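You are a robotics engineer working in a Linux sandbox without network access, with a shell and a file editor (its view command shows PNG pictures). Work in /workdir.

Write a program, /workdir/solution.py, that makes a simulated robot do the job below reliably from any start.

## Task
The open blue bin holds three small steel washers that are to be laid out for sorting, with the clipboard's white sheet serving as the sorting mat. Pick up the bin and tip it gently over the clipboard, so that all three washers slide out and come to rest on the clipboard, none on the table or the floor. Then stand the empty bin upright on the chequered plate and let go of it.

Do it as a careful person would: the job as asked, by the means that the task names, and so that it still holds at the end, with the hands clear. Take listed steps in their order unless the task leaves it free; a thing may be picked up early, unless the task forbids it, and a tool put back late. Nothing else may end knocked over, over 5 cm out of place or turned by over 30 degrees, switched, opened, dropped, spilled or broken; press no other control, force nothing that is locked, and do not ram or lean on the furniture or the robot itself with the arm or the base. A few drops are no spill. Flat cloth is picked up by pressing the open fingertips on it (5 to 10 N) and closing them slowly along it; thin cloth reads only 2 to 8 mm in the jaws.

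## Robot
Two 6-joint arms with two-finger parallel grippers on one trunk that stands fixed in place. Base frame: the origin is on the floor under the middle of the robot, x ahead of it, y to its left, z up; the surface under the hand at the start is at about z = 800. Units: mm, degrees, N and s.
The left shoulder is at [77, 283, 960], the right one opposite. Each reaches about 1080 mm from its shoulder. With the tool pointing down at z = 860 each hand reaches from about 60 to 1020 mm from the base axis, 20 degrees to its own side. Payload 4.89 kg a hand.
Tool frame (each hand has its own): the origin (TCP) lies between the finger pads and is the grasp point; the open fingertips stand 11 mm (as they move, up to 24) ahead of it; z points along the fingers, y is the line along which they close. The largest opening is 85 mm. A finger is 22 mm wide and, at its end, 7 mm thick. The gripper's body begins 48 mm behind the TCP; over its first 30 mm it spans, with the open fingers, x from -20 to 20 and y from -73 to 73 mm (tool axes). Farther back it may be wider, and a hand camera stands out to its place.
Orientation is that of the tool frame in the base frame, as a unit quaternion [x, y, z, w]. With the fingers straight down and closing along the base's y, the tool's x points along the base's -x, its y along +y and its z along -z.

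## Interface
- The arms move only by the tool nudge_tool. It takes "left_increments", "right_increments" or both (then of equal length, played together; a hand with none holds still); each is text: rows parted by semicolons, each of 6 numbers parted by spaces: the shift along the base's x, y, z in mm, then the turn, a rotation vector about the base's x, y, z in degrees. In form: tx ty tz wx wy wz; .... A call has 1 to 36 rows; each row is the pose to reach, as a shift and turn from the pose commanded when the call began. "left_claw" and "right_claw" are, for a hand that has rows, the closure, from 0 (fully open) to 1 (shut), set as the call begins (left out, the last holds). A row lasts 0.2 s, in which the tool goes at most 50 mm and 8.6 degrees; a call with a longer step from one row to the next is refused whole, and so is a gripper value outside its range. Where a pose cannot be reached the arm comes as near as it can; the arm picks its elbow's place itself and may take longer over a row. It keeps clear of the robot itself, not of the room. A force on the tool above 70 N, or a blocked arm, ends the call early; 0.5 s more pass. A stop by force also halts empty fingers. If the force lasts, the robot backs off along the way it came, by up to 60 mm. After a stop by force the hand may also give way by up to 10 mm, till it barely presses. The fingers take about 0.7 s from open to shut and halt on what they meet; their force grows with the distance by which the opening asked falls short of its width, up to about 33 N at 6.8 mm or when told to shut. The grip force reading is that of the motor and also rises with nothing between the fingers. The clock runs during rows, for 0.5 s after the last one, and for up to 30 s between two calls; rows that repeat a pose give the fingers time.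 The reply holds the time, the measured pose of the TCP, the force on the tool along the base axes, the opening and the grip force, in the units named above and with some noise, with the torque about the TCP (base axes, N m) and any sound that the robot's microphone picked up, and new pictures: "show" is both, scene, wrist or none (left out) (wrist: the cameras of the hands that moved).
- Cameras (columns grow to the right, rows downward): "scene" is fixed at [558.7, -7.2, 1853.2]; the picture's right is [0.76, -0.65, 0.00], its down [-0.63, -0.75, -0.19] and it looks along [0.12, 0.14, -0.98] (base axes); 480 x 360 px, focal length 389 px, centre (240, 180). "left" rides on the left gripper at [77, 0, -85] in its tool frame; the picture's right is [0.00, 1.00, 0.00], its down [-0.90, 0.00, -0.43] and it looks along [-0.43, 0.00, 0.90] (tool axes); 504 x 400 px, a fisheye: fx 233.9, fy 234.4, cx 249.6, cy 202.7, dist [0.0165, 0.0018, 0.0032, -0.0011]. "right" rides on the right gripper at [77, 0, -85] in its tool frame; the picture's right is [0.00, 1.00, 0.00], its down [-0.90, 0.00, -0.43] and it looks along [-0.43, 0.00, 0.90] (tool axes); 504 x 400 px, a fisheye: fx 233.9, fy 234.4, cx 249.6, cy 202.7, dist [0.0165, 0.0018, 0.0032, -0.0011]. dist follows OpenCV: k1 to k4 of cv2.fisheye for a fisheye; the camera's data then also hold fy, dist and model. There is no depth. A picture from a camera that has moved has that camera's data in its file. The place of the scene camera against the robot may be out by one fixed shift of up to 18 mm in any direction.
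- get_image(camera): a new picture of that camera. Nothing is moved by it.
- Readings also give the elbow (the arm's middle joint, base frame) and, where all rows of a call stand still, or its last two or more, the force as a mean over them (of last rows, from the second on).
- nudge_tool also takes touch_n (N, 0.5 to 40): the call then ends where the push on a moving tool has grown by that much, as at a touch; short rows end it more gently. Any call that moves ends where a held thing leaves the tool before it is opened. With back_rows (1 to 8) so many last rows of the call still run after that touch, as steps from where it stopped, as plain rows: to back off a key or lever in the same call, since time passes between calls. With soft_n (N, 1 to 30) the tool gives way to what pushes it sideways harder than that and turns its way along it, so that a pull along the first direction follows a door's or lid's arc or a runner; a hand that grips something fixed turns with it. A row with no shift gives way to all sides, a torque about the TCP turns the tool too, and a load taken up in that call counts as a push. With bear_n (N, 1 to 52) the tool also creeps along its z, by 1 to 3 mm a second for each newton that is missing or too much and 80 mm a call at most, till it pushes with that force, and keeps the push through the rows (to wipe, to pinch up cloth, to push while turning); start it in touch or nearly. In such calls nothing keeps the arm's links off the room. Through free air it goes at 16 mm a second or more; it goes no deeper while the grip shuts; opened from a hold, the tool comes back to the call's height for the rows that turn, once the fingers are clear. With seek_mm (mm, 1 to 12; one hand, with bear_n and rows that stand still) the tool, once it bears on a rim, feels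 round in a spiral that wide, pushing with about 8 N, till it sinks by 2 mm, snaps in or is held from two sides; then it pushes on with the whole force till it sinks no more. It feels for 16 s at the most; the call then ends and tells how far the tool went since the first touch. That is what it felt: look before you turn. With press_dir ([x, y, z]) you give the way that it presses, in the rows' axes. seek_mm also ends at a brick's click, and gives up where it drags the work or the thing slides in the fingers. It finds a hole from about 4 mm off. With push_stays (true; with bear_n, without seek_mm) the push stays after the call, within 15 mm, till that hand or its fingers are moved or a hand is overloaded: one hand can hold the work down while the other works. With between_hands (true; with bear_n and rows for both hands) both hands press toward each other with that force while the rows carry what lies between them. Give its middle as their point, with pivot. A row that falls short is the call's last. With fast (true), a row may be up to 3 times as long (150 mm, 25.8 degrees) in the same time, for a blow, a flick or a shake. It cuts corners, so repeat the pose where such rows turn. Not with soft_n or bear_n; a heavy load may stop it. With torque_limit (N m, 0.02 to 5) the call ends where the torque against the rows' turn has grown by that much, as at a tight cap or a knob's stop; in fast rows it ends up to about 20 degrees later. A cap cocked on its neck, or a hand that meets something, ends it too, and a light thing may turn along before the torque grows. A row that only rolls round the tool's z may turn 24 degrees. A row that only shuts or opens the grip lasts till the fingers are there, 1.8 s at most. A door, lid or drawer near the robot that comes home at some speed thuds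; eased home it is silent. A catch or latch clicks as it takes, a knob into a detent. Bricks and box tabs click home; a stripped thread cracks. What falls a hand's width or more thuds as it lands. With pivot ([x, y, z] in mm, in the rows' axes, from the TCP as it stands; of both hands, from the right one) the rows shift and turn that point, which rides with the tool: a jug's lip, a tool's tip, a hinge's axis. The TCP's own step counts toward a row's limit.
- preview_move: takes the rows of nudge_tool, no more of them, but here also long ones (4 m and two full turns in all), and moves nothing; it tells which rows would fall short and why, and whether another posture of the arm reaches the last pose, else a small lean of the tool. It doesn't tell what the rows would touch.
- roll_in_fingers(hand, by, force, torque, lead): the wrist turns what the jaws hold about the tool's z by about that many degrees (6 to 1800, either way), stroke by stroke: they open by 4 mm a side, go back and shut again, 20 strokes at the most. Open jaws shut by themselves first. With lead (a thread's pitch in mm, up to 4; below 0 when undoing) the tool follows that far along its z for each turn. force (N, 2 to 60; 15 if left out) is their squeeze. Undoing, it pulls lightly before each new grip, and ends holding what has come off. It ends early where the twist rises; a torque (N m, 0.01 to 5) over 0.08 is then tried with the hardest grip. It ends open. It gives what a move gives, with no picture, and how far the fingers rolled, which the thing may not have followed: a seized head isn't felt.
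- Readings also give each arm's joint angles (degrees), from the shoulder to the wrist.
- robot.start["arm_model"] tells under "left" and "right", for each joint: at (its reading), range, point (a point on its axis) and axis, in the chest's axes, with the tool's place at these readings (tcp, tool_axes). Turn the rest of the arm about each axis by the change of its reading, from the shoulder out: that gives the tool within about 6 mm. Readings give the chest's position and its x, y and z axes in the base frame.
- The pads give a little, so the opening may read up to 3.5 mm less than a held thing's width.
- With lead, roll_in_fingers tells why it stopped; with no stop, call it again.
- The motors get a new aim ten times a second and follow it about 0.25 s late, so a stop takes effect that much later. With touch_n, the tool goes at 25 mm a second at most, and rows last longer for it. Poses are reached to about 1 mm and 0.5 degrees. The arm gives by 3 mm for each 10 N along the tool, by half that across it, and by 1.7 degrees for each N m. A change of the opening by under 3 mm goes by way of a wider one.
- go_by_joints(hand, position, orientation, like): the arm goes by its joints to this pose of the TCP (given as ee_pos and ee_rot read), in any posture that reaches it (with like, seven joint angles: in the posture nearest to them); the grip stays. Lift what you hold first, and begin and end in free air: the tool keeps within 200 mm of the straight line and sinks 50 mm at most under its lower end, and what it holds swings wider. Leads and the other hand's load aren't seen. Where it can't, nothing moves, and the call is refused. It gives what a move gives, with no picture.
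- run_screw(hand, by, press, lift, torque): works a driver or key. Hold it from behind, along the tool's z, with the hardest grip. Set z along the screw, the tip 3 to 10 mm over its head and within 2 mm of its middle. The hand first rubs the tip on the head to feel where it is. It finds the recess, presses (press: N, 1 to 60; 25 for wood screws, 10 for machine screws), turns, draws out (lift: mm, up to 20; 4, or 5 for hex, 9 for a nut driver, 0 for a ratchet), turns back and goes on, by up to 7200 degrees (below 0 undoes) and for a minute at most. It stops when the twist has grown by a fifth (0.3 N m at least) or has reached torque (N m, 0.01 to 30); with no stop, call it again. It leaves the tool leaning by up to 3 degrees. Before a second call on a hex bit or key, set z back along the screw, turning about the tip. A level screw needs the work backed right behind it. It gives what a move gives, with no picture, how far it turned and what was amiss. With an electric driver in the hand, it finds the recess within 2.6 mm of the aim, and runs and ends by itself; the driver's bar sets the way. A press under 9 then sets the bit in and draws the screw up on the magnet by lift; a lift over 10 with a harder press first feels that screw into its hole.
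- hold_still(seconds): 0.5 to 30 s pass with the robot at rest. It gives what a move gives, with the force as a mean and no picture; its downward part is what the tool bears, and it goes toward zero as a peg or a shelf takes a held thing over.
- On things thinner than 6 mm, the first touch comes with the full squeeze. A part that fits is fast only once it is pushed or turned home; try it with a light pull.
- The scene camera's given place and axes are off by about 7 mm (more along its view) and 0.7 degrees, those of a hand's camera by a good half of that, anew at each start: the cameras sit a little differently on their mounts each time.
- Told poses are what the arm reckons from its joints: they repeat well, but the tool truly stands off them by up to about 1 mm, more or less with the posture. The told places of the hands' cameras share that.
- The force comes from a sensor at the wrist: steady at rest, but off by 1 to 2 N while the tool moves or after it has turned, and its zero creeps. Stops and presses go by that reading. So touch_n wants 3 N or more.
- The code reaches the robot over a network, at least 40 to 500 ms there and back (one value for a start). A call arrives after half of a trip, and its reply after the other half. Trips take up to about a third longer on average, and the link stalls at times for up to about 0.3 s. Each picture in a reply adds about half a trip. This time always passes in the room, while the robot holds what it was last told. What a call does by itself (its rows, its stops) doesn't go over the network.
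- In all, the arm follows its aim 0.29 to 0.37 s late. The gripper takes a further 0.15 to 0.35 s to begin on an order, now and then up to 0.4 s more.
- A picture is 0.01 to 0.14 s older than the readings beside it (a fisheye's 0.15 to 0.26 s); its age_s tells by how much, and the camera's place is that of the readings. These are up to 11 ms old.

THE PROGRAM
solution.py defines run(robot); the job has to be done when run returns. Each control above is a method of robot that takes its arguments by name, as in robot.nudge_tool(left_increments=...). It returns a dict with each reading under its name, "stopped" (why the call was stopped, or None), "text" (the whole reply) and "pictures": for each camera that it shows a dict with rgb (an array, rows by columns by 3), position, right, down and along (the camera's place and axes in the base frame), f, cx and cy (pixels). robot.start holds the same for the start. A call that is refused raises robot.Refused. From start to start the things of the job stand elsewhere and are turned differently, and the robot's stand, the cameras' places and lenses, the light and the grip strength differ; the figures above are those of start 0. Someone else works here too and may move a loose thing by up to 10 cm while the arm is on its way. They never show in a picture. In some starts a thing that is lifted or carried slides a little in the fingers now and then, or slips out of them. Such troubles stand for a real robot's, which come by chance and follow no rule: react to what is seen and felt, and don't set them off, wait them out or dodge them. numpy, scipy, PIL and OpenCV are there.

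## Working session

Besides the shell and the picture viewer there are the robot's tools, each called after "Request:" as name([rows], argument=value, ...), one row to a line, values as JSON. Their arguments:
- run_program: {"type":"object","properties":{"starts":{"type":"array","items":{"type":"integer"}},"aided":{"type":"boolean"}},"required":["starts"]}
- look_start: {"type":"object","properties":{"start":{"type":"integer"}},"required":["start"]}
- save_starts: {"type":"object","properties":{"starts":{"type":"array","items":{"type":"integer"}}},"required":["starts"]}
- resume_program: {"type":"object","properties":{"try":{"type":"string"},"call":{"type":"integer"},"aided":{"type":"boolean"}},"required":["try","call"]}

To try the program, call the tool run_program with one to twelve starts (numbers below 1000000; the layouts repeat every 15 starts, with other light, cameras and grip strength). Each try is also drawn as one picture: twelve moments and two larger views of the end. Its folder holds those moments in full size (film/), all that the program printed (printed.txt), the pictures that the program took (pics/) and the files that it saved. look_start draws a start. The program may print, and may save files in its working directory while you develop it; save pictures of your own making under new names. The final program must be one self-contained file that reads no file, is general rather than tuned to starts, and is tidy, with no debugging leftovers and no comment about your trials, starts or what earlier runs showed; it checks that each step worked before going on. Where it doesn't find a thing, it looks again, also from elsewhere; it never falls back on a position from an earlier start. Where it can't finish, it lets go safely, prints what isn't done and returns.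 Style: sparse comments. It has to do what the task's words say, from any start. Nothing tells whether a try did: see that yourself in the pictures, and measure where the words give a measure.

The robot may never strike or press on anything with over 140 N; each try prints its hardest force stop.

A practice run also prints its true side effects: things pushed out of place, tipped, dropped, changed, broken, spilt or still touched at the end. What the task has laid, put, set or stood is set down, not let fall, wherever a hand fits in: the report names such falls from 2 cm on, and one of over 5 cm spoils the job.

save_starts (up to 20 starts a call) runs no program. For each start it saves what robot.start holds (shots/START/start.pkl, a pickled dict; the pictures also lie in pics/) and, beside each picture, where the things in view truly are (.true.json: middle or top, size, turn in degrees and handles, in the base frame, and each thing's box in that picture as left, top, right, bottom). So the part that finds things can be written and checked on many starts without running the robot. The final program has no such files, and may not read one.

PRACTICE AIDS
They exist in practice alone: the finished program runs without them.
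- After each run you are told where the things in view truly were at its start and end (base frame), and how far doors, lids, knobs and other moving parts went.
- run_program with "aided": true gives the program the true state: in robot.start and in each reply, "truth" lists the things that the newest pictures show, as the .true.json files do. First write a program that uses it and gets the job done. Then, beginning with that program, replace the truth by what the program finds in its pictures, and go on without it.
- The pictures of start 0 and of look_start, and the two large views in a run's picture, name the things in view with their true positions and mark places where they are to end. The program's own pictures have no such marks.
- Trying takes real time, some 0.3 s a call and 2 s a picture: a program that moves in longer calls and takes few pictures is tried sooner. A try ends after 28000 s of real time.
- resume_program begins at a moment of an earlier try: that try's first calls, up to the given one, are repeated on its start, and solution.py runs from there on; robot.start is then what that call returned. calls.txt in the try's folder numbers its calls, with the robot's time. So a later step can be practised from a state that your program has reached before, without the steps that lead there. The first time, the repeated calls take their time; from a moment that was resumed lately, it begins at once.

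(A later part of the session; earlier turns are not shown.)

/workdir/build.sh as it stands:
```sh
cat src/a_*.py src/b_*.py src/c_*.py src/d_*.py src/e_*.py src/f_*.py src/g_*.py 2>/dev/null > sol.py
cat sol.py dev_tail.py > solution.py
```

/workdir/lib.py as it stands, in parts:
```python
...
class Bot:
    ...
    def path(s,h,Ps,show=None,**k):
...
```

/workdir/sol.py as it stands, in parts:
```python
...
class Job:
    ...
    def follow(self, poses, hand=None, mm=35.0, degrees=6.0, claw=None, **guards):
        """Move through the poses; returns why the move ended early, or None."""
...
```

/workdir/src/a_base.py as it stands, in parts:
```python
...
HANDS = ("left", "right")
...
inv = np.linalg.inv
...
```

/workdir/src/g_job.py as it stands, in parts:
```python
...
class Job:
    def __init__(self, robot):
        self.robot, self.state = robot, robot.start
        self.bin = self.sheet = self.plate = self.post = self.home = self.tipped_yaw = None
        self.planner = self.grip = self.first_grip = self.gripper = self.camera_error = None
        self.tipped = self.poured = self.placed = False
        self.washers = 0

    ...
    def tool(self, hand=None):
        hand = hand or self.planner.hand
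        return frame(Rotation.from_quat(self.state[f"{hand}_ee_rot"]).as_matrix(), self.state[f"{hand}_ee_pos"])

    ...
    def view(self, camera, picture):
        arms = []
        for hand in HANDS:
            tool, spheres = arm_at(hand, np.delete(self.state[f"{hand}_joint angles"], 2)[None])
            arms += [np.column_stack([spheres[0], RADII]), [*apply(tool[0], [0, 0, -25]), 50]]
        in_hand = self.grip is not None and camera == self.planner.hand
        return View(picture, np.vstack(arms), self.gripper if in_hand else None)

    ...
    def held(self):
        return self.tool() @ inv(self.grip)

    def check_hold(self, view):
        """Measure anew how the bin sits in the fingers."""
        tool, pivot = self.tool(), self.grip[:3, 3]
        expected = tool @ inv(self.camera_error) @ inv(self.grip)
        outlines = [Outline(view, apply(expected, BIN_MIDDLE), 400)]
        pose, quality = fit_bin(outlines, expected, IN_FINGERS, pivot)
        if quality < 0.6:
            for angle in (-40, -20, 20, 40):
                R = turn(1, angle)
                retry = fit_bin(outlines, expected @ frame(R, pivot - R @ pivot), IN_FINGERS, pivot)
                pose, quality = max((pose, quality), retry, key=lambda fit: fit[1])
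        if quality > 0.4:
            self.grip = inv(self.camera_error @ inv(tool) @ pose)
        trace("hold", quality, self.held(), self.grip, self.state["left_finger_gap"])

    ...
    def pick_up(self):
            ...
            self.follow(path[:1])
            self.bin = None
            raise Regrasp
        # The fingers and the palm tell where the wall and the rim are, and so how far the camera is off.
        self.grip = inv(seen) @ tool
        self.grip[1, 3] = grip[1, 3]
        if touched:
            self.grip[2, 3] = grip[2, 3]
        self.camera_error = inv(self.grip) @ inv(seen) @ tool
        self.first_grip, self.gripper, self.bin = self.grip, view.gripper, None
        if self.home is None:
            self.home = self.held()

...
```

Request:
run_program(starts=[0,5,7,10,13,3,9,12], aided=true)

```text
start 0: the program crashed; ended at 15 s after 4 calls; force stops 0; side effects: none; picture: runs/013_start0/film.png
truly, at the start (base frame, mm): parts bin middle [730.0, -119.0, 862.0], turned 90.0 degrees; clipboard middle [579.0, 144.0, 809.0], turned 5.0 degrees; washer middle [745.0, -139.0, 805.0], turned -90.0 degrees; washer middle [730.0, -99.0, 805.0], turned -90.0 degrees; washer middle [710.0, -129.0, 805.0], turned -90.0 degrees; chequered calibration plate middle [960.0, 193.0, 810.0], turned 49.0 degrees
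truly, at the end (base frame, mm): parts bin middle [730.0, -119.0, 862.0], turned 90.0 degrees; clipboard middle [579.0, 144.0, 809.0], turned 5.0 degrees; washer middle [745.0, -139.0, 805.0], turned -90.0 degrees; washer middle [730.0, -99.0, 805.0], turned -90.0 degrees; washer middle [710.0, -129.0, 805.0], turned -90.0 degrees; chequered calibration plate middle [960.0, 193.0, 810.0], turned 49.0 degrees
Traceback (most recent call last):
  File "solution.py", line 1160, in run
    _run(_Spy(robot))
    ~~~~^^^^^^^^^^^^^
  File "solution.py", line 1104, in run
    job.do()
    ~~~~~~^^
  File "solution.py", line 1074, in do
    self.pick_up()
    ~~~~~~~~~~~~^^
  File "solution.py", line 901, in pick_up
    self.follow(path[:1] * (off > 8), mm=20)
                ~~~~~~~~~^~~~~~~~~~~
TypeError: can't multiply sequence by non-int of type 'numpy.bool'

start 5: the program crashed; ended at 17 s after 4 calls; force stops 0; side effects: none; picture: runs/013_start5/film.png
truly, at the start (base frame, mm): parts bin middle [680.0, -261.0, 862.0], turned 90.0 degrees; clipboard middle [623.0, 70.0, 809.0], turned 140.0 degrees; washer middle [695.0, -281.0, 805.0], turned -90.0 degrees; washer middle [680.0, -241.0, 805.0], turned -90.0 degrees; washer middle [660.0, -271.0, 805.0], turned -90.0 degrees; chequered calibration plate middle [937.0, 171.0, 810.0], turned 103.0 degrees
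truly, at the end (base frame, mm): parts bin middle [680.0, -261.0, 862.0], turned 90.0 degrees; clipboard middle [623.0, 70.0, 809.0], turned 140.0 degrees; washer middle [695.0, -281.0, 805.0], turned -90.0 degrees; washer middle [680.0, -241.0, 805.0], turned -90.0 degrees; washer middle [660.0, -271.0, 805.0], turned -90.0 degrees; chequered calibration plate middle [937.0, 171.0, 810.0], turned 103.0 degrees; upper clamp knob middle [539.0, -646.0, 1109.0], turned to 0.0 degrees (shut 0.0, open 180.0); camera swivel middle [480.0, -681.0, 1404.0], turned to -0.0 degrees (shut -75.0, open 30.0); depth camera middle [499.0, -670.0, 1475.0], turned to 20.0 degrees (shut 0.0, open 35.0)
truly, parts that move: upper clamp knob turns from 0 (shut) to 180 (open) degrees: 0 at the start, 0 to 0 on the way, 0 at the end; camera swivel turns from -75 (shut) to 30 (open) degrees: -0 at the start, -0 to -0 on the way, -0 at the end; depth camera turns from 0 (shut) to 35 (open) degrees: 20 at the start, 20 to 20 on the way, 20 at the end
Traceback (most recent call last):
  File "solution.py", line 1160, in run
    _run(_Spy(robot))
    ~~~~^^^^^^^^^^^^^
  File "solution.py", line 1104, in run
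    job.do()
    ~~~~~~^^
  File "solution.py", line 1074, in do
    self.pick_up()
    ~~~~~~~~~~~~^^
  File "solution.py", line 901, in pick_up
    self.follow(path[:1] * (off > 8), mm=20)
                ~~~~~~~~~^~~~~~~~~~~
TypeError: can't multiply sequence by non-int of type 'numpy.bool'

start 7: the program crashed; ended at 17 s after 4 calls; force stops 0; side effects: none; picture: runs/013_start7/film.png
truly, at the start (base frame, mm): parts bin middle [745.0, -190.0, 862.0], turned 90.0 degrees; clipboard middle [555.0, 94.0, 809.0], turned -19.0 degrees; washer middle [760.0, -210.0, 805.0], turned -90.0 degrees; washer middle [745.0, -170.0, 805.0], turned -90.0 degrees; washer middle [725.0, -200.0, 805.0], turned -90.0 degrees; chequered calibration plate middle [879.0, 312.0, 810.0], turned 77.0 degrees
truly, at the end (base frame, mm): parts bin middle [745.0, -190.0, 862.0], turned 90.0 degrees; clipboard middle [555.0, 94.0, 809.0], turned -19.0 degrees; washer middle [760.0, -210.0, 805.0], turned -90.0 degrees; washer middle [745.0, -170.0, 805.0], turned -90.0 degrees; washer middle [725.0, -200.0, 805.0], turned -90.0 degrees; chequered calibration plate middle [879.0, 312.0, 810.0], turned 77.0 degrees
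Traceback (most recent call last):
  File "solution.py", line 1160, in run
    _run(_Spy(robot))
    ~~~~^^^^^^^^^^^^^
  File "solution.py", line 1104, in run
    job.do()
    ~~~~~~^^
  File "solution.py", line 1074, in do
    self.pick_up()
    ~~~~~~~~~~~~^^
  File "solution.py", line 901, in pick_up
    self.follow(path[:1] * (off > 8), mm=20)
                ~~~~~~~~~^~~~~~~~~~~
TypeError: can't multiply sequence by non-int of type 'numpy.bool'

start 10: the program crashed; ended at 16 s after 4 calls; force stops 0; side effects: none; picture: runs/013_start10/film.png
truly, at the start (base frame, mm): parts bin middle [680.0, -179.0, 862.0], turned 90.0 degrees; clipboard middle [555.0, 73.0, 809.0], turned -162.0 degrees; washer middle [695.0, -199.0, 805.0], turned -90.0 degrees; washer middle [680.0, -159.0, 805.0], turned -90.0 degrees; washer middle [660.0, -189.0, 805.0], turned -90.0 degrees; chequered calibration plate middle [876.0, 178.0, 810.0], turned 126.0 degrees
truly, at the end (base frame, mm): parts bin middle [680.0, -179.0, 862.0], turned 90.0 degrees; clipboard middle [555.0, 73.0, 809.0], turned -162.0 degrees; washer middle [695.0, -199.0, 805.0], turned -90.0 degrees; washer middle [680.0, -159.0, 805.0], turned -90.0 degrees; washer middle [660.0, -189.0, 805.0], turned -90.0 degrees; chequered calibration plate middle [876.0, 178.0, 810.0], turned 126.0 degrees; camera swivel middle [480.0, -681.0, 1404.0], turned to -0.0 degrees (shut -75.0, open 30.0); upper clamp knob middle [539.0, -646.0, 1109.0], turned to 0.0 degrees (shut 0.0, open 180.0); depth camera middle [499.0, -670.0, 1475.0], turned to 20.0 degrees (shut 0.0, open 35.0)
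truly, parts that move: camera swivel turns from -75 (shut) to 30 (open) degrees: -0 at the start, -0 to -0 on the way, -0 at the end; upper clamp knob turns from 0 (shut) to 180 (open) degrees: 0 at the start, 0 to 0 on the way, 0 at the end; depth camera turns from 0 (shut) to 35 (open) degrees: 20 at the start, 20 to 20 on the way, 20 at the end
Traceback (most recent call last):
  File "solution.py", line 1160, in run
    _run(_Spy(robot))
    ~~~~^^^^^^^^^^^^^
  File "solution.py", line 1104, in run
    job.do()
    ~~~~~~^^
  File "solution.py", line 1074, in do
    self.pick_up()
    ~~~~~~~~~~~~^^
  File "solution.py", line 901, in pick_up
    self.follow(path[:1] * (off > 8), mm=20)
                ~~~~~~~~~^~~~~~~~~~~
TypeError: can't multiply sequence by non-int of type 'numpy.bool'

start 13: the program crashed; ended at 16 s after 4 calls; force stops 0; side effects: none; picture: runs/013_start13/film.png
truly, at the start (base frame, mm): parts bin middle [687.0, -190.0, 862.0], turned 90.0 degrees; clipboard middle [587.0, 100.0, 809.0], turned 0.0 degrees; washer middle [702.0, -210.0, 805.0], turned -90.0 degrees; washer middle [687.0, -170.0, 805.0], turned -90.0 degrees; washer middle [667.0, -200.0, 805.0], turned -90.0 degrees; chequered calibration plate middle [896.0, 155.0, 810.0], turned 19.0 degrees
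truly, at the end (base frame, mm): parts bin middle [687.0, -190.0, 862.0], turned 90.0 degrees; clipboard middle [587.0, 100.0, 809.0], turned 0.0 degrees; washer middle [702.0, -210.0, 805.0], turned -90.0 degrees; washer middle [687.0, -170.0, 805.0], turned -90.0 degrees; washer middle [667.0, -200.0, 805.0], turned -90.0 degrees; chequered calibration plate middle [896.0, 155.0, 810.0], turned 19.0 degrees
Traceback (most recent call last):
  File "solution.py", line 1160, in run
    _run(_Spy(robot))
    ~~~~^^^^^^^^^^^^^
  File "solution.py", line 1104, in run
    job.do()
    ~~~~~~^^
  File "solution.py", line 1074, in do
    self.pick_up()
    ~~~~~~~~~~~~^^
  File "solution.py", line 901, in pick_up
    self.follow(path[:1] * (off > 8), mm=20)
                ~~~~~~~~~^~~~~~~~~~~
TypeError: can't multiply sequence by non-int of type 'numpy.bool'

start 3: the program crashed; ended at 16 s after 4 calls; force stops 0; side effects: none; picture: runs/013_start3/film.png
truly, at the start (base frame, mm): parts bin middle [680.0, -375.0, 862.0], turned 90.0 degrees; clipboard middle [570.0, -35.0, 809.0], turned 6.0 degrees; washer middle [695.0, -395.0, 805.0], turned -90.0 degrees; washer middle [680.0, -355.0, 805.0], turned -90.0 degrees; washer middle [660.0, -385.0, 805.0], turned -90.0 degrees; chequered calibration plate middle [856.0, 47.0, 810.0], turned -19.0 degrees
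truly, at the end (base frame, mm): parts bin middle [680.0, -375.0, 862.0], turned 90.0 degrees; clipboard middle [570.0, -35.0, 809.0], turned 6.0 degrees; washer middle [695.0, -395.0, 805.0], turned -90.0 degrees; washer middle [680.0, -355.0, 805.0], turned -90.0 degrees; washer middle [660.0, -385.0, 805.0], turned -90.0 degrees; chequered calibration plate middle [856.0, 47.0, 810.0], turned -19.0 degrees
Traceback (most recent call last):
  File "solution.py", line 1160, in run
    _run(_Spy(robot))
    ~~~~^^^^^^^^^^^^^
  File "solution.py", line 1104, in run
    job.do()
    ~~~~~~^^
  File "solution.py", line 1074, in do
    self.pick_up()
    ~~~~~~~~~~~~^^
  File "solution.py", line 901, in pick_up
    self.follow(path[:1] * (off > 8), mm=20)
                ~~~~~~~~~^~~~~~~~~~~
TypeError: can't multiply sequence by non-int of type 'numpy.bool'

start 9: the program crashed; ended at 16 s after 4 calls; force stops 0; side effects: none; picture: runs/013_start9/film.png
truly, at the start (base frame, mm): parts bin middle [784.0, -140.0, 862.0], turned 90.0 degrees; clipboard middle [621.0, 199.0, 809.0], turned -89.0 degrees; washer middle [799.0, -160.0, 805.0], turned -90.0 degrees; washer middle [784.0, -120.0, 805.0], turned -90.0 degrees; washer middle [764.0, -150.0, 805.0], turned -90.0 degrees; chequered calibration plate middle [1041.0, 247.0, 810.0], turned -80.0 degrees
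truly, at the end (base frame, mm): parts bin middle [784.0, -140.0, 862.0], turned 90.0 degrees; clipboard middle [621.0, 199.0, 809.0], turned -89.0 degrees; washer middle [799.0, -160.0, 805.0], turned -90.0 degrees; washer middle [784.0, -120.0, 805.0], turned -90.0 degrees; washer middle [764.0, -150.0, 805.0], turned -90.0 degrees; chequered calibration plate middle [1041.0, 247.0, 810.0], turned -80.0 degrees; camera swivel middle [530.0, -731.0, 1404.0], turned to -0.0 degrees (shut -75.0, open 30.0)
truly, parts that move: camera swivel turns from -75 (shut) to 30 (open) degrees: -0 at the start, -0 to -0 on the way, -0 at the end
Traceback (most recent call last):
  File "solution.py", line 1160, in run
    _run(_Spy(robot))
    ~~~~^^^^^^^^^^^^^
  File "solution.py", line 1104, in run
    job.do()
    ~~~~~~^^
  File "solution.py", line 1074, in do
    self.pick_up()
    ~~~~~~~~~~~~^^
  File "solution.py", line 901, in pick_up
    self.follow(path[:1] * (off > 8), mm=20)
                ~~~~~~~~~^~~~~~~~~~~
TypeError: can't multiply sequence by non-int of type 'numpy.bool'

start 12: the program crashed; ended at 12 s after 3 calls; force stops 0; side effects: none; picture: runs/013_start12/film.png
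truly, at the start (base frame, mm): parts bin middle [670.0, 187.0, 862.0], turned -90.0 degrees; clipboard middle [659.0, -232.0, 809.0], turned -115.0 degrees; washer middle [655.0, 207.0, 805.0], turned 90.0 degrees; washer middle [670.0, 167.0, 805.0], turned 90.0 degrees; washer middle [690.0, 197.0, 805.0], turned 90.0 degrees; chequered calibration plate middle [349.0, 22.0, 810.0], turned -89.0 degrees; yellow cylinder middle [330.0, -453.0, 896.0], turned 90.0 degrees
truly, at the end (base frame, mm): parts bin middle [670.0, 187.0, 862.0], turned -90.0 degrees; clipboard middle [659.0, -232.0, 809.0], turned -115.0 degrees; washer middle [655.0, 207.0, 805.0], turned 90.0 degrees; washer middle [670.0, 167.0, 805.0], turned 90.0 degrees; chequered calibration plate middle [349.0, 22.0, 810.0], turned -89.0 degrees; yellow cylinder middle [330.0, -453.0, 896.0], turned 90.0 degrees
Traceback (most recent call last):
  File "solution.py", line 1160, in run
    _run(_Spy(robot))
    ~~~~^^^^^^^^^^^^^
  File "solution.py", line 1104, in run
    job.do()
    ~~~~~~^^
  File "solution.py", line 1074, in do
    self.pick_up()
    ~~~~~~~~~~~~^^
  File "solution.py", line 901, in pick_up
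    self.follow(path[:1] * (off > 8), mm=20)
                ~~~~~~~~~^~~~~~~~~~~
TypeError: can't multiply sequence by non-int of type 'numpy.bool'
```

```bash
cd /workdir && python3 - <<'EOF'
p='src/g_job.py';s=open(p).read()
s=s.replace("        self.follow(path[:1] * (off > 8), mm=20)\n","        if off > 8:\n            self.follow(path[:1], mm=20)\n")
open(p,'w').write(s)
EOF
sh build.sh; python3 -m pyflakes sol.py 2>&1 | grep -v "undefined name 'trace'" | head
```

```text
python3.13: No module named pyflakes
```

Request:
run_program(starts=[10], aided=true)

```text
start 10: the program ran to its end; ended at 83 s after 51 calls; force stops 0; side effects: none; picture: runs/014_start10/film.png
truly, at the start (base frame, mm): parts bin middle [680.0, -179.0, 862.0], turned 90.0 degrees; clipboard middle [555.0, 73.0, 809.0], turned -162.0 degrees; washer middle [695.0, -199.0, 805.0], turned -90.0 degrees; washer middle [680.0, -159.0, 805.0], turned -90.0 degrees; washer middle [660.0, -189.0, 805.0], turned -90.0 degrees; chequered calibration plate middle [876.0, 178.0, 810.0], turned 126.0 degrees
truly, at the end (base frame, mm): parts bin middle [885.0, 195.0, 882.0], turned 35.0 degrees; clipboard middle [555.0, 73.0, 809.0], turned -162.0 degrees; washer middle [567.0, 82.0, 806.0], turned -30.0 degrees; washer middle [517.0, 91.0, 806.0], turned 0.0 degrees; washer middle [546.0, 106.0, 806.0], turned 30.0 degrees; chequered calibration plate middle [876.0, 178.0, 810.0], turned 126.0 degrees; camera swivel middle [480.0, -681.0, 1404.0], turned to -0.0 degrees (shut -75.0, open 30.0); upper clamp knob middle [539.0, -646.0, 1109.0], turned to 0.0 degrees (shut 0.0, open 180.0); depth camera middle [499.0, -670.0, 1475.0], turned to 20.0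 degrees (shut 0.0, open 35.0)
truly, parts that move: camera swivel turns from -75 (shut) to 30 (open) degrees: -0 at the start, -0 to -0 on the way, -0 at the end; upper clamp knob turns from 0 (shut) to 180 (open) degrees: 0 at the start, 0 to 0 on the way, 0 at the end; depth camera turns from 0 (shut) to 35 (open) degrees: 20 at the start, 20 to 20 on the way, 20 at the end
```

```bash
cd /workdir && d=$(ls -d runs/*_start10 | tail -1); ls $d; cat $d/trace.txt
```

```text
calls.txt
film
film.png
log.pkl
pics
printed.txt
solution.py
trace.txt
  0.0 #0 find bin 0.80 <677 -179 800.0 y-0.2 t0.0 r-0.0>
  0.0 #0 find sheet 1.07 <550 80 y-162>
  0.0 #0 find plate 1.29 <874 184 y126>
  0.0 #0 grasp left <-15 -72 93.9 y-180.0 t142.0 r0.0> <677 -179 800.0 y-0.2 t0.0 r-0.0> <550 80 y-162> <874 184 y126> [998.5, 454.5]
           TRUE parts bin [680.0, -179.0, 862.0] 90.0 0
           TRUE clipboard [555.0, 73.0, 809.0] -162.0 0
           TRUE chequered [876.0, 178.0, 810.0] 126.0 0
  7.9 #1 travel right 0.00 None
 15.7 #3 travel left 0.14 None
 15.7 #4 refit 1.00 <686 -182 806.9 y-0.1 t0.6 r0.6>
 21.3 #6 down True -5.52 894.50
 21.3 #7 refit 1.00 <685 -182 807.1 y0.5 t0.9 r0.6>
           TRUE parts bin [680.0, -182.0, 862.0] 90.0 0
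 24.1 #9 closed 1.00 <685 -185 807.0 y0.4 t1.0 r0.7> <-16 -69 88.1 y179.4 t141.1 r-0.3> 3.20
           TRUE parts bin [680.0, -183.0, 905.0] 90.0 2
 25.9 #13 hold 1.00 <687 -185 842.8 y0.2 t1.6 r-1.6> <-17 -72 95.1 y179.7 t141.7 r-1.3> 2.80
 25.9 #13 track sheet 0.34 0.34 <554 76 y-161>
 25.9 #13 to sheet 3.25 (75.21 [-0.0, 0.0, -0.0])
           TRUE parts bin [540.0, 55.0, 908.0] 164.0 1
 31.0 #17 hold 0.99 <544 61 846.6 y74.7 t0.2 r-0.2> <-17 -70 94.6 y179.8 t141.4 r-1.4> 2.80
 31.0 #17 track sheet -0.01 0.04 <554 76 y-161>
           TRUE parts bin [534.0, 39.0, 971.0] 165.0 39
 34.8 #21 hold 0.91 <526 7 918.6 y75.1 t40.1 r1.3> <-19 -70 94.5 y179.4 t141.1 r-0.4> 2.80
 34.8 #21 track sheet 0.20 0.20 <554 76 y-161>
           TRUE parts bin [532.0, 32.0, 969.0] 166.0 74
 38.5 #25 hold 0.90 <519 -22 946.9 y75.0 t74.5 r-0.6> <-18 -70 94.5 y179.8 t142.7 r-0.6> 2.80
 38.5 #25 track sheet 0.19 0.19 <554 76 y-161>
           TRUE parts bin [552.0, 107.0, 953.0] 166.0 115
 45.0 #27 hold 1.00 <540 51 975.7 y75.5 t115.5 r0.4> <-16 -70 95.6 y179.8 t143.4 r-0.7> 3.20
           TRUE parts bin [532.0, 34.0, 980.0] 166.0 76
 47.4 #29 hold 0.91 <518 -23 960.4 y74.7 t76.7 r-0.3> <-17 -70 95.2 y180.0 t142.9 r-0.7> 3.20
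 47.4 #29 washers 3 115.52
           TRUE parts bin [537.0, 54.0, 907.0] 165.0 1
 50.6 #33 hold 1.00 <542 61 845.2 y75.6 t0.7 r-0.6> <-18 -70 95.4 y179.6 t142.5 r-1.2> 2.80
 50.6 #33 track plate 0.98 1.02 <886 188 y126>
 50.6 #33 to plate 1.72 <886 188 y-54>
           TRUE parts bin [803.0, 162.0, 890.0] -23.0 4
           TRUE parts bin [885.0, 194.0, 892.0] 35.0 3
 62.5 #38 hold 1.00 <889 188 828.7 y-54.2 t2.8 r0.2> <-13 -72 113.6 y179.5 t145.3 r-1.1> 2.80
 62.5 #38 track plate 0.08 0.08 <886 188 y126>
           TRUE parts bin [885.0, 195.0, 894.0] 36.0 0
           TRUE parts bin [886.0, 194.0, 883.0] 35.0 0
 66.5 #40 stopped stopped in row 6 (left hand): the force on the tool changed by as much as was asked; the commanded p
 66.5 #40 lowered True <888 191 819.1 y-54.2 t0.4 r0.4>
 70.3 #43 refit 1.00 <885 189 825.4 y-54.4 t0.8 r0.6>
 77.5 #44 travel left 0.00 None
 77.5 #47 track sheet 0.65 0.65 <550 84 y-161>
 82.1 #48 travel left 0.00 None
 82.1 #51 track plate 0.09 0.09 <886 188 y126>
 82.1 #51 result 3 [1.3, 0.1, 5.4] <885 189 825.4 y-54.4 t0.8 r0.6>
```

```bash
cd /workdir && python3 - <<'EOF'
p='src/g_job.py';s=open(p).read()
s=s.replace("self.planner = self.grip = self.first_grip = self.gripper = self.camera_error = None","self.planner = self.grip = self.first_grip = self.gripper = None\n        self.camera_shift = {hand: np.zeros(3) for hand in HANDS}")
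s=s.replace("""        in_hand = self.grip""","""        if camera in HANDS:
            picture = {**picture, "position": picture["position"] + self.tool(camera)[:3, :3] @ self.camera_shift[camera]}
        in_hand = self.grip""")
s=s.replace("""        tool, pivot = self.tool(), self.grip[:3, 3]
        expected = tool @ inv(self.camera_error) @ inv(self.grip)
""","""        expected, pivot = self.held(), self.grip[:3, 3]
""")
s=s.replace("self.grip = inv(self.camera_error @ inv(tool) @ pose)","self.grip = inv(pose) @ self.tool()")
s=s.replace("self.camera_error = inv(self.grip) @ inv(seen) @ tool","self.camera_shift[planner.hand] += (inv(self.grip) @ inv(seen) @ tool)[:3, 3]")
open(p,'w').write(s)
EOF
sh build.sh
```

```text
(no output)
```

Request:
run_program(starts=[15,16,17,18,19,20,21,22,23,24,26,27], aided=true)

```text
start 15: the program ran to its end; ended at 87 s after 50 calls; force stops 0; side effects: none; picture: runs/015_start15/film.png
truly, at the start (base frame, mm): parts bin middle [730.0, -119.0, 862.0], turned 90.0 degrees; clipboard middle [579.0, 144.0, 809.0], turned 5.0 degrees; washer middle [745.0, -139.0, 805.0], turned -90.0 degrees; washer middle [730.0, -99.0, 805.0], turned -90.0 degrees; washer middle [710.0, -129.0, 805.0], turned -90.0 degrees; chequered calibration plate middle [960.0, 193.0, 810.0], turned 49.0 degrees
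truly, at the end (base frame, mm): parts bin middle [953.0, 185.0, 882.0], turned 140.0 degrees; clipboard middle [579.0, 144.0, 809.0], turned 5.0 degrees; washer middle [632.0, 109.0, 806.0], turned -22.0 degrees; washer middle [583.0, 111.0, 806.0], turned -14.0 degrees; washer middle [602.0, 116.0, 808.0], turned 72.0 degrees; chequered calibration plate middle [960.0, 193.0, 810.0], turned 49.0 degrees

start 16: the program ran to its end; ended at 87 s after 52 calls; force stops 0; side effects: none; picture: runs/015_start16/film.png
truly, at the start (base frame, mm): parts bin middle [730.0, -271.0, 862.0], turned 90.0 degrees; clipboard middle [581.0, 13.0, 809.0], turned 0.0 degrees; washer middle [745.0, -291.0, 805.0], turned -90.0 degrees; washer middle [730.0, -251.0, 805.0], turned -90.0 degrees; washer middle [710.0, -281.0, 805.0], turned -90.0 degrees; chequered calibration plate middle [914.0, 101.0, 810.0], turned -26.0 degrees; upper clamp knob middle [589.0, -646.0, 1109.0], turned to 0.0 degrees (shut 0.0, open 180.0)
truly, at the end (base frame, mm): parts bin middle [909.0, 103.0, 882.0], turned 64.0 degrees; clipboard middle [581.0, 13.0, 809.0], turned 0.0 degrees; washer middle [615.0, -8.0, 806.0], turned -33.0 degrees; washer middle [562.0, -9.0, 806.0], turned 28.0 degrees; washer middle [591.0, 3.0, 806.0], turned 23.0 degrees; chequered calibration plate middle [914.0, 101.0, 810.0], turned -26.0 degrees; camera swivel middle [530.0, -681.0, 1404.0], turned to -0.0 degrees (shut -75.0, open 30.0); depth camera middle [549.0, -670.0, 1475.0], turned to 20.0 degrees (shut 0.0, open 35.0); upper clamp knob middle [589.0, -646.0, 1109.0], turned to 0.0 degrees (shut 0.0, open 180.0)
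truly, parts that move: upper clamp knob turns from 0 (shut) to 180 (open) degrees: 0 at the start, 0 to 0 on the way, 0 at the end; camera swivel turns from -75 (shut) to 30 (open) degrees: -0 at the start, -0 to -0 on the way, -0 at the end; depth camera turns from 0 (shut) to 35 (open) degrees: 20 at the start, 20 to 20 on the way, 20 at the end

start 17: the program ran to its end; ended at 86 s after 49 calls; force stops 0; side effects: none; picture: runs/015_start17/film.png
truly, at the start (base frame, mm): parts bin middle [780.0, -39.0, 862.0], turned 90.0 degrees; clipboard middle [626.0, 208.0, 809.0], turned -3.0 degrees; washer middle [795.0, -59.0, 805.0], turned -90.0 degrees; washer middle [780.0, -19.0, 805.0], turned -90.0 degrees; washer middle [760.0, -49.0, 805.0], turned -90.0 degrees; chequered calibration plate middle [1116.0, 286.0, 810.0], turned 80.0 degrees
truly, at the end (base frame, mm): parts bin middle [1104.0, 281.0, 882.0], turned 111.0 degrees; clipboard middle [626.0, 208.0, 809.0], turned -3.0 degrees; washer middle [659.0, 182.0, 806.0], turned -17.0 degrees; washer middle [607.0, 185.0, 806.0], turned 26.0 degrees; washer middle [631.0, 204.0, 806.0], turned 43.0 degrees; chequered calibration plate middle [1116.0, 286.0, 810.0], turned 80.0 degrees; camera swivel middle [580.0, -681.0, 1404.0], turned to -0.0 degrees (shut -75.0, open 30.0); depth camera middle [599.0, -670.0, 1475.0], turned to 20.0 degrees (shut 0.0, open 35.0); upper clamp knob middle [639.0, -646.0, 1109.0], turned to 0.0 degrees (shut 0.0, open 180.0)
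truly, parts that move: upper clamp knob turns from 0 (shut) to 180 (open) degrees: 0 at the start, 0 to 0 on the way, 0 at the end; camera swivel turns from -75 (shut) to 30 (open) degrees: -0 at the start, -0 to -0 on the way, -0 at the end; depth camera turns from 0 (shut) to 35 (open) degrees: 20 at the start, 20 to 20 on the way, 20 at the end

start 18: the program ran to its end; ended at 78 s after 50 calls; force stops 0; side effects: none; picture: runs/015_start18/film.png
truly, at the start (base frame, mm): parts bin middle [680.0, -375.0, 862.0], turned 90.0 degrees; clipboard middle [570.0, -35.0, 809.0], turned 6.0 degrees; washer middle [695.0, -395.0, 805.0], turned -90.0 degrees; washer middle [680.0, -355.0, 805.0], turned -90.0 degrees; washer middle [660.0, -385.0, 805.0], turned -90.0 degrees; chequered calibration plate middle [856.0, 47.0, 810.0], turned -19.0 degrees
truly, at the end (base frame, mm): parts bin middle [854.0, 47.0, 882.0], turned 146.0 degrees; clipboard middle [570.0, -35.0, 809.0], turned 6.0 degrees; washer middle [589.0, -65.0, 806.0], turned -45.0 degrees; washer middle [545.0, -45.0, 806.0], turned -16.0 degrees; washer middle [574.0, -42.0, 806.0], turned -62.0 degrees; chequered calibration plate middle [856.0, 47.0, 810.0], turned -19.0 degrees

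start 19: the program ran to its end; ended at 116 s after 75 calls; force stops 0; side effects: none; picture: runs/015_start19/film.png
truly, at the start (base frame, mm): parts bin middle [828.0, -140.0, 862.0], turned 90.0 degrees; clipboard middle [629.0, 187.0, 809.0], turned -126.0 degrees; washer middle [843.0, -160.0, 805.0], turned -90.0 degrees; washer middle [828.0, -120.0, 805.0], turned -90.0 degrees; washer middle [808.0, -150.0, 805.0], turned -90.0 degrees; chequered calibration plate middle [1093.0, 244.0, 810.0], turned 142.0 degrees
truly, at the end (base frame, mm): parts bin middle [1083.0, 243.0, 882.0], turned 51.0 degrees; clipboard middle [629.0, 187.0, 809.0], turned -126.0 degrees; washer middle [628.0, 213.0, 806.0], turned 58.0 degrees; washer middle [578.0, 188.0, 806.0], turned 31.0 degrees; washer middle [609.0, 195.0, 806.0], turned 27.0 degrees; chequered calibration plate middle [1093.0, 244.0, 810.0], turned 141.0 degrees; camera swivel middle [530.0, -731.0, 1404.0], turned to -0.0 degrees (shut -75.0, open 30.0)
truly, parts that move: camera swivel turns from -75 (shut) to 30 (open) degrees: -0 at the start, -0 to -0 on the way, -0 at the end

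start 20: the program ran to its end; ended at 76 s after 50 calls; force stops 0; side effects: none; picture: runs/015_start20/film.png
truly, at the start (base frame, mm): parts bin middle [680.0, -261.0, 862.0], turned 90.0 degrees; clipboard middle [623.0, 70.0, 809.0], turned 140.0 degrees; washer middle [695.0, -281.0, 805.0], turned -90.0 degrees; washer middle [680.0, -241.0, 805.0], turned -90.0 degrees; washer middle [660.0, -271.0, 805.0], turned -90.0 degrees; chequered calibration plate middle [937.0, 171.0, 810.0], turned 103.0 degrees
truly, at the end (base frame, mm): parts bin middle [933.0, 172.0, 882.0], turned 103.0 degrees; clipboard middle [623.0, 70.0, 809.0], turned 140.0 degrees; washer middle [659.0, 77.0, 806.0], turned 5.0 degrees; washer middle [616.0, 107.0, 806.0], turned -29.0 degrees; washer middle [642.0, 96.0, 806.0], turned -56.0 degrees; chequered calibration plate middle [937.0, 171.0, 810.0], turned 103.0 degrees; camera swivel middle [480.0, -681.0, 1404.0], turned to -0.0 degrees (shut -75.0, open 30.0); upper clamp knob middle [539.0, -646.0, 1109.0], turned to 0.0 degrees (shut 0.0, open 180.0); depth camera middle [499.0, -670.0, 1475.0], turned to 20.0 degrees (shut 0.0, open 35.0)
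truly, parts that move: upper clamp knob turns from 0 (shut) to 180 (open) degrees: 0 at the start, 0 to 0 on the way, 0 at the end; camera swivel turns from -75 (shut) to 30 (open) degrees: -0 at the start, -0 to -0 on the way, -0 at the end; depth camera turns from 0 (shut) to 35 (open) degrees: 20 at the start, 20 to 20 on the way, 20 at the end

start 21: the program ran to its end; ended at 96 s after 49 calls; force stops 0; side effects: none; picture: runs/015_start21/film.png
truly, at the start (base frame, mm): parts bin middle [730.0, -170.0, 862.0], turned 90.0 degrees; clipboard middle [630.0, 143.0, 809.0], turned 54.0 degrees; washer middle [745.0, -190.0, 805.0], turned -90.0 degrees; washer middle [730.0, -150.0, 805.0], turned -90.0 degrees; washer middle [710.0, -180.0, 805.0], turned -90.0 degrees; chequered calibration plate middle [988.0, 108.0, 810.0], turned 20.0 degrees
truly, at the end (base frame, mm): parts bin middle [984.0, 106.0, 882.0], turned 110.0 degrees; clipboard middle [630.0, 143.0, 809.0], turned 54.0 degrees; washer middle [680.0, 126.0, 806.0], turned 43.0 degrees; washer middle [632.0, 129.0, 806.0], turned -15.0 degrees; washer middle [657.0, 126.0, 806.0], turned 18.0 degrees; chequered calibration plate middle [988.0, 108.0, 810.0], turned 20.0 degrees; camera swivel middle [530.0, -731.0, 1404.0], turned to -0.0 degrees (shut -75.0, open 30.0)
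truly, parts that move: camera swivel turns from -75 (shut) to 30 (open) degrees: -0 at the start, -0 to -0 on the way, -0 at the end

start 22: the program ran to its end; ended at 76 s after 50 calls; force stops 0; side effects: none; picture: runs/015_start22/film.png
truly, at the start (base frame, mm): parts bin middle [745.0, -190.0, 862.0], turned 90.0 degrees; clipboard middle [555.0, 94.0, 809.0], turned -19.0 degrees; washer middle [760.0, -210.0, 805.0], turned -90.0 degrees; washer middle [745.0, -170.0, 805.0], turned -90.0 degrees; washer middle [725.0, -200.0, 805.0], turned -90.0 degrees; chequered calibration plate middle [879.0, 312.0, 810.0], turned 77.0 degrees
truly, at the end (base frame, mm): parts bin middle [887.0, 304.0, 882.0], turned 167.0 degrees; clipboard middle [555.0, 94.0, 809.0], turned -19.0 degrees; washer middle [582.0, 77.0, 806.0], turned -34.0 degrees; washer middle [532.0, 72.0, 806.0], turned 1.0 degrees; washer middle [556.0, 68.0, 806.0], turned 61.0 degrees; chequered calibration plate middle [879.0, 312.0, 810.0], turned 77.0 degrees

start 23: the program ran to its end; ended at 83 s after 51 calls; force stops 0; side effects: none; picture: runs/015_start23/film.png
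truly, at the start (base frame, mm): parts bin middle [730.0, -231.0, 862.0], turned 90.0 degrees; clipboard middle [604.0, 112.0, 809.0], turned 17.0 degrees; washer middle [745.0, -251.0, 805.0], turned -90.0 degrees; washer middle [730.0, -211.0, 805.0], turned -90.0 degrees; washer middle [710.0, -241.0, 805.0], turned -90.0 degrees; chequered calibration plate middle [1028.0, 34.0, 810.0], turned -98.0 degrees; upper clamp knob middle [589.0, -696.0, 1109.0], turned to 0.0 degrees (shut 0.0, open 180.0)
truly, at the end (base frame, mm): parts bin middle [1025.0, 38.0, 882.0], turned 112.0 degrees; clipboard middle [604.0, 112.0, 809.0], turned 17.0 degrees; washer middle [633.0, 76.0, 806.0], turned -32.0 degrees; washer middle [591.0, 110.0, 806.0], turned -1.0 degrees; washer middle [615.0, 100.0, 806.0], turned 39.0 degrees; chequered calibration plate middle [1028.0, 34.0, 810.0], turned -98.0 degrees; camera swivel middle [530.0, -731.0, 1404.0], turned to -0.0 degrees (shut -75.0, open 30.0)
truly, parts that move: upper clamp knob turns from 0 (shut) to 180 (open) degrees: 0 at the start, 0 to 0 on the way, 0 at the end; camera swivel turns from -75 (shut) to 30 (open) degrees: -0 at the start, -0 to -0 on the way, -0 at the end

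start 24: the program ran to its end; ended at 93 s after 51 calls; force stops 0; side effects: none; picture: runs/015_start24/film.png
truly, at the start (base frame, mm): parts bin middle [784.0, -140.0, 862.0], turned 90.0 degrees; clipboard middle [621.0, 199.0, 809.0], turned -89.0 degrees; washer middle [799.0, -160.0, 805.0], turned -90.0 degrees; washer middle [784.0, -120.0, 805.0], turned -90.0 degrees; washer middle [764.0, -150.0, 805.0], turned -90.0 degrees; chequered calibration plate middle [1041.0, 247.0, 810.0], turned -80.0 degrees
truly, at the end (base frame, mm): parts bin middle [1033.0, 244.0, 882.0], turned 7.0 degrees; clipboard middle [621.0, 199.0, 809.0], turned -89.0 degrees; washer middle [583.0, 189.0, 806.0], turned 119.0 degrees; washer middle [598.0, 145.0, 806.0], turned 125.0 degrees; washer middle [588.0, 166.0, 806.0], turned 152.0 degrees; chequered calibration plate middle [1041.0, 247.0, 810.0], turned -80.0 degrees; camera swivel middle [530.0, -731.0, 1404.0], turned to -0.0 degrees (shut -75.0, open 30.0)
truly, parts that move: camera swivel turns from -75 (shut) to 30 (open) degrees: -0 at the start, -0 to -0 on the way, -0 at the end

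start 26: the program ran to its end; ended at 89 s after 50 calls; force stops 0; side effects: none; picture: runs/015_start26/film.png
truly, at the start (base frame, mm): parts bin middle [780.0, -9.0, 862.0], turned 90.0 degrees; clipboard middle [693.0, 473.0, 809.0], turned 41.0 degrees; washer middle [795.0, -29.0, 805.0], turned -90.0 degrees; washer middle [780.0, 11.0, 805.0], turned -90.0 degrees; washer middle [760.0, -19.0, 805.0], turned -90.0 degrees; chequered calibration plate middle [1073.0, 341.0, 810.0], turned 88.0 degrees
truly, at the end (base frame, mm): parts bin middle [1085.0, 347.0, 882.0], turned 149.0 degrees; clipboard middle [693.0, 473.0, 809.0], turned 41.0 degrees; washer middle [732.0, 462.0, 806.0], turned 33.0 degrees; washer middle [692.0, 436.0, 806.0], turned 44.0 degrees; washer middle [712.0, 446.0, 807.0], turned 70.0 degrees; chequered calibration plate middle [1073.0, 341.0, 810.0], turned 88.0 degrees; camera swivel middle [580.0, -681.0, 1404.0], turned to -0.0 degrees (shut -75.0, open 30.0); depth camera middle [599.0, -670.0, 1475.0], turned to 20.0 degrees (shut 0.0, open 35.0); upper clamp knob middle [639.0, -646.0, 1109.0], turned to 0.0 degrees (shut 0.0, open 180.0)
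truly, parts that move: camera swivel turns from -75 (shut) to 30 (open) degrees: -0 at the start, -0 to -0 on the way, -0 at the end; depth camera turns from 0 (shut) to 35 (open) degrees: 20 at the start, 20 to 20 on the way, 20 at the end; upper clamp knob turns from 0 (shut) to 180 (open) degrees: 0 at the start, 0 to 0 on the way, 0 at the end

start 27: the program ran to its end; ended at 120 s after 93 calls; force stops 0; side effects: none; picture: runs/015_start27/film.png
truly, at the start (base frame, mm): parts bin middle [670.0, 187.0, 862.0], turned -90.0 degrees; clipboard middle [659.0, -232.0, 809.0], turned -115.0 degrees; washer middle [655.0, 207.0, 805.0], turned 90.0 degrees; washer middle [670.0, 167.0, 805.0], turned 90.0 degrees; washer middle [690.0, 197.0, 805.0], turned 90.0 degrees; chequered calibration plate middle [349.0, 22.0, 810.0], turned -89.0 degrees; yellow cylinder middle [330.0, -453.0, 896.0], turned 90.0 degrees
truly, at the end (base frame, mm): parts bin middle [350.0, 21.0, 882.0], turned -178.0 degrees; clipboard middle [659.0, -232.0, 809.0], turned -115.0 degrees; washer middle [665.0, -257.0, 808.0], turned -55.0 degrees; washer middle [653.0, -237.0, 808.0], turned -161.0 degrees; washer middle [665.0, -272.0, 806.0], turned 171.0 degrees; chequered calibration plate middle [349.0, 22.0, 810.0], turned -89.0 degrees; yellow cylinder middle [330.0, -453.0, 896.0], turned 90.0 degrees
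Stopped: the left hand could not be moved out of the way.
Not done: the bin does not stand on the plate.
```

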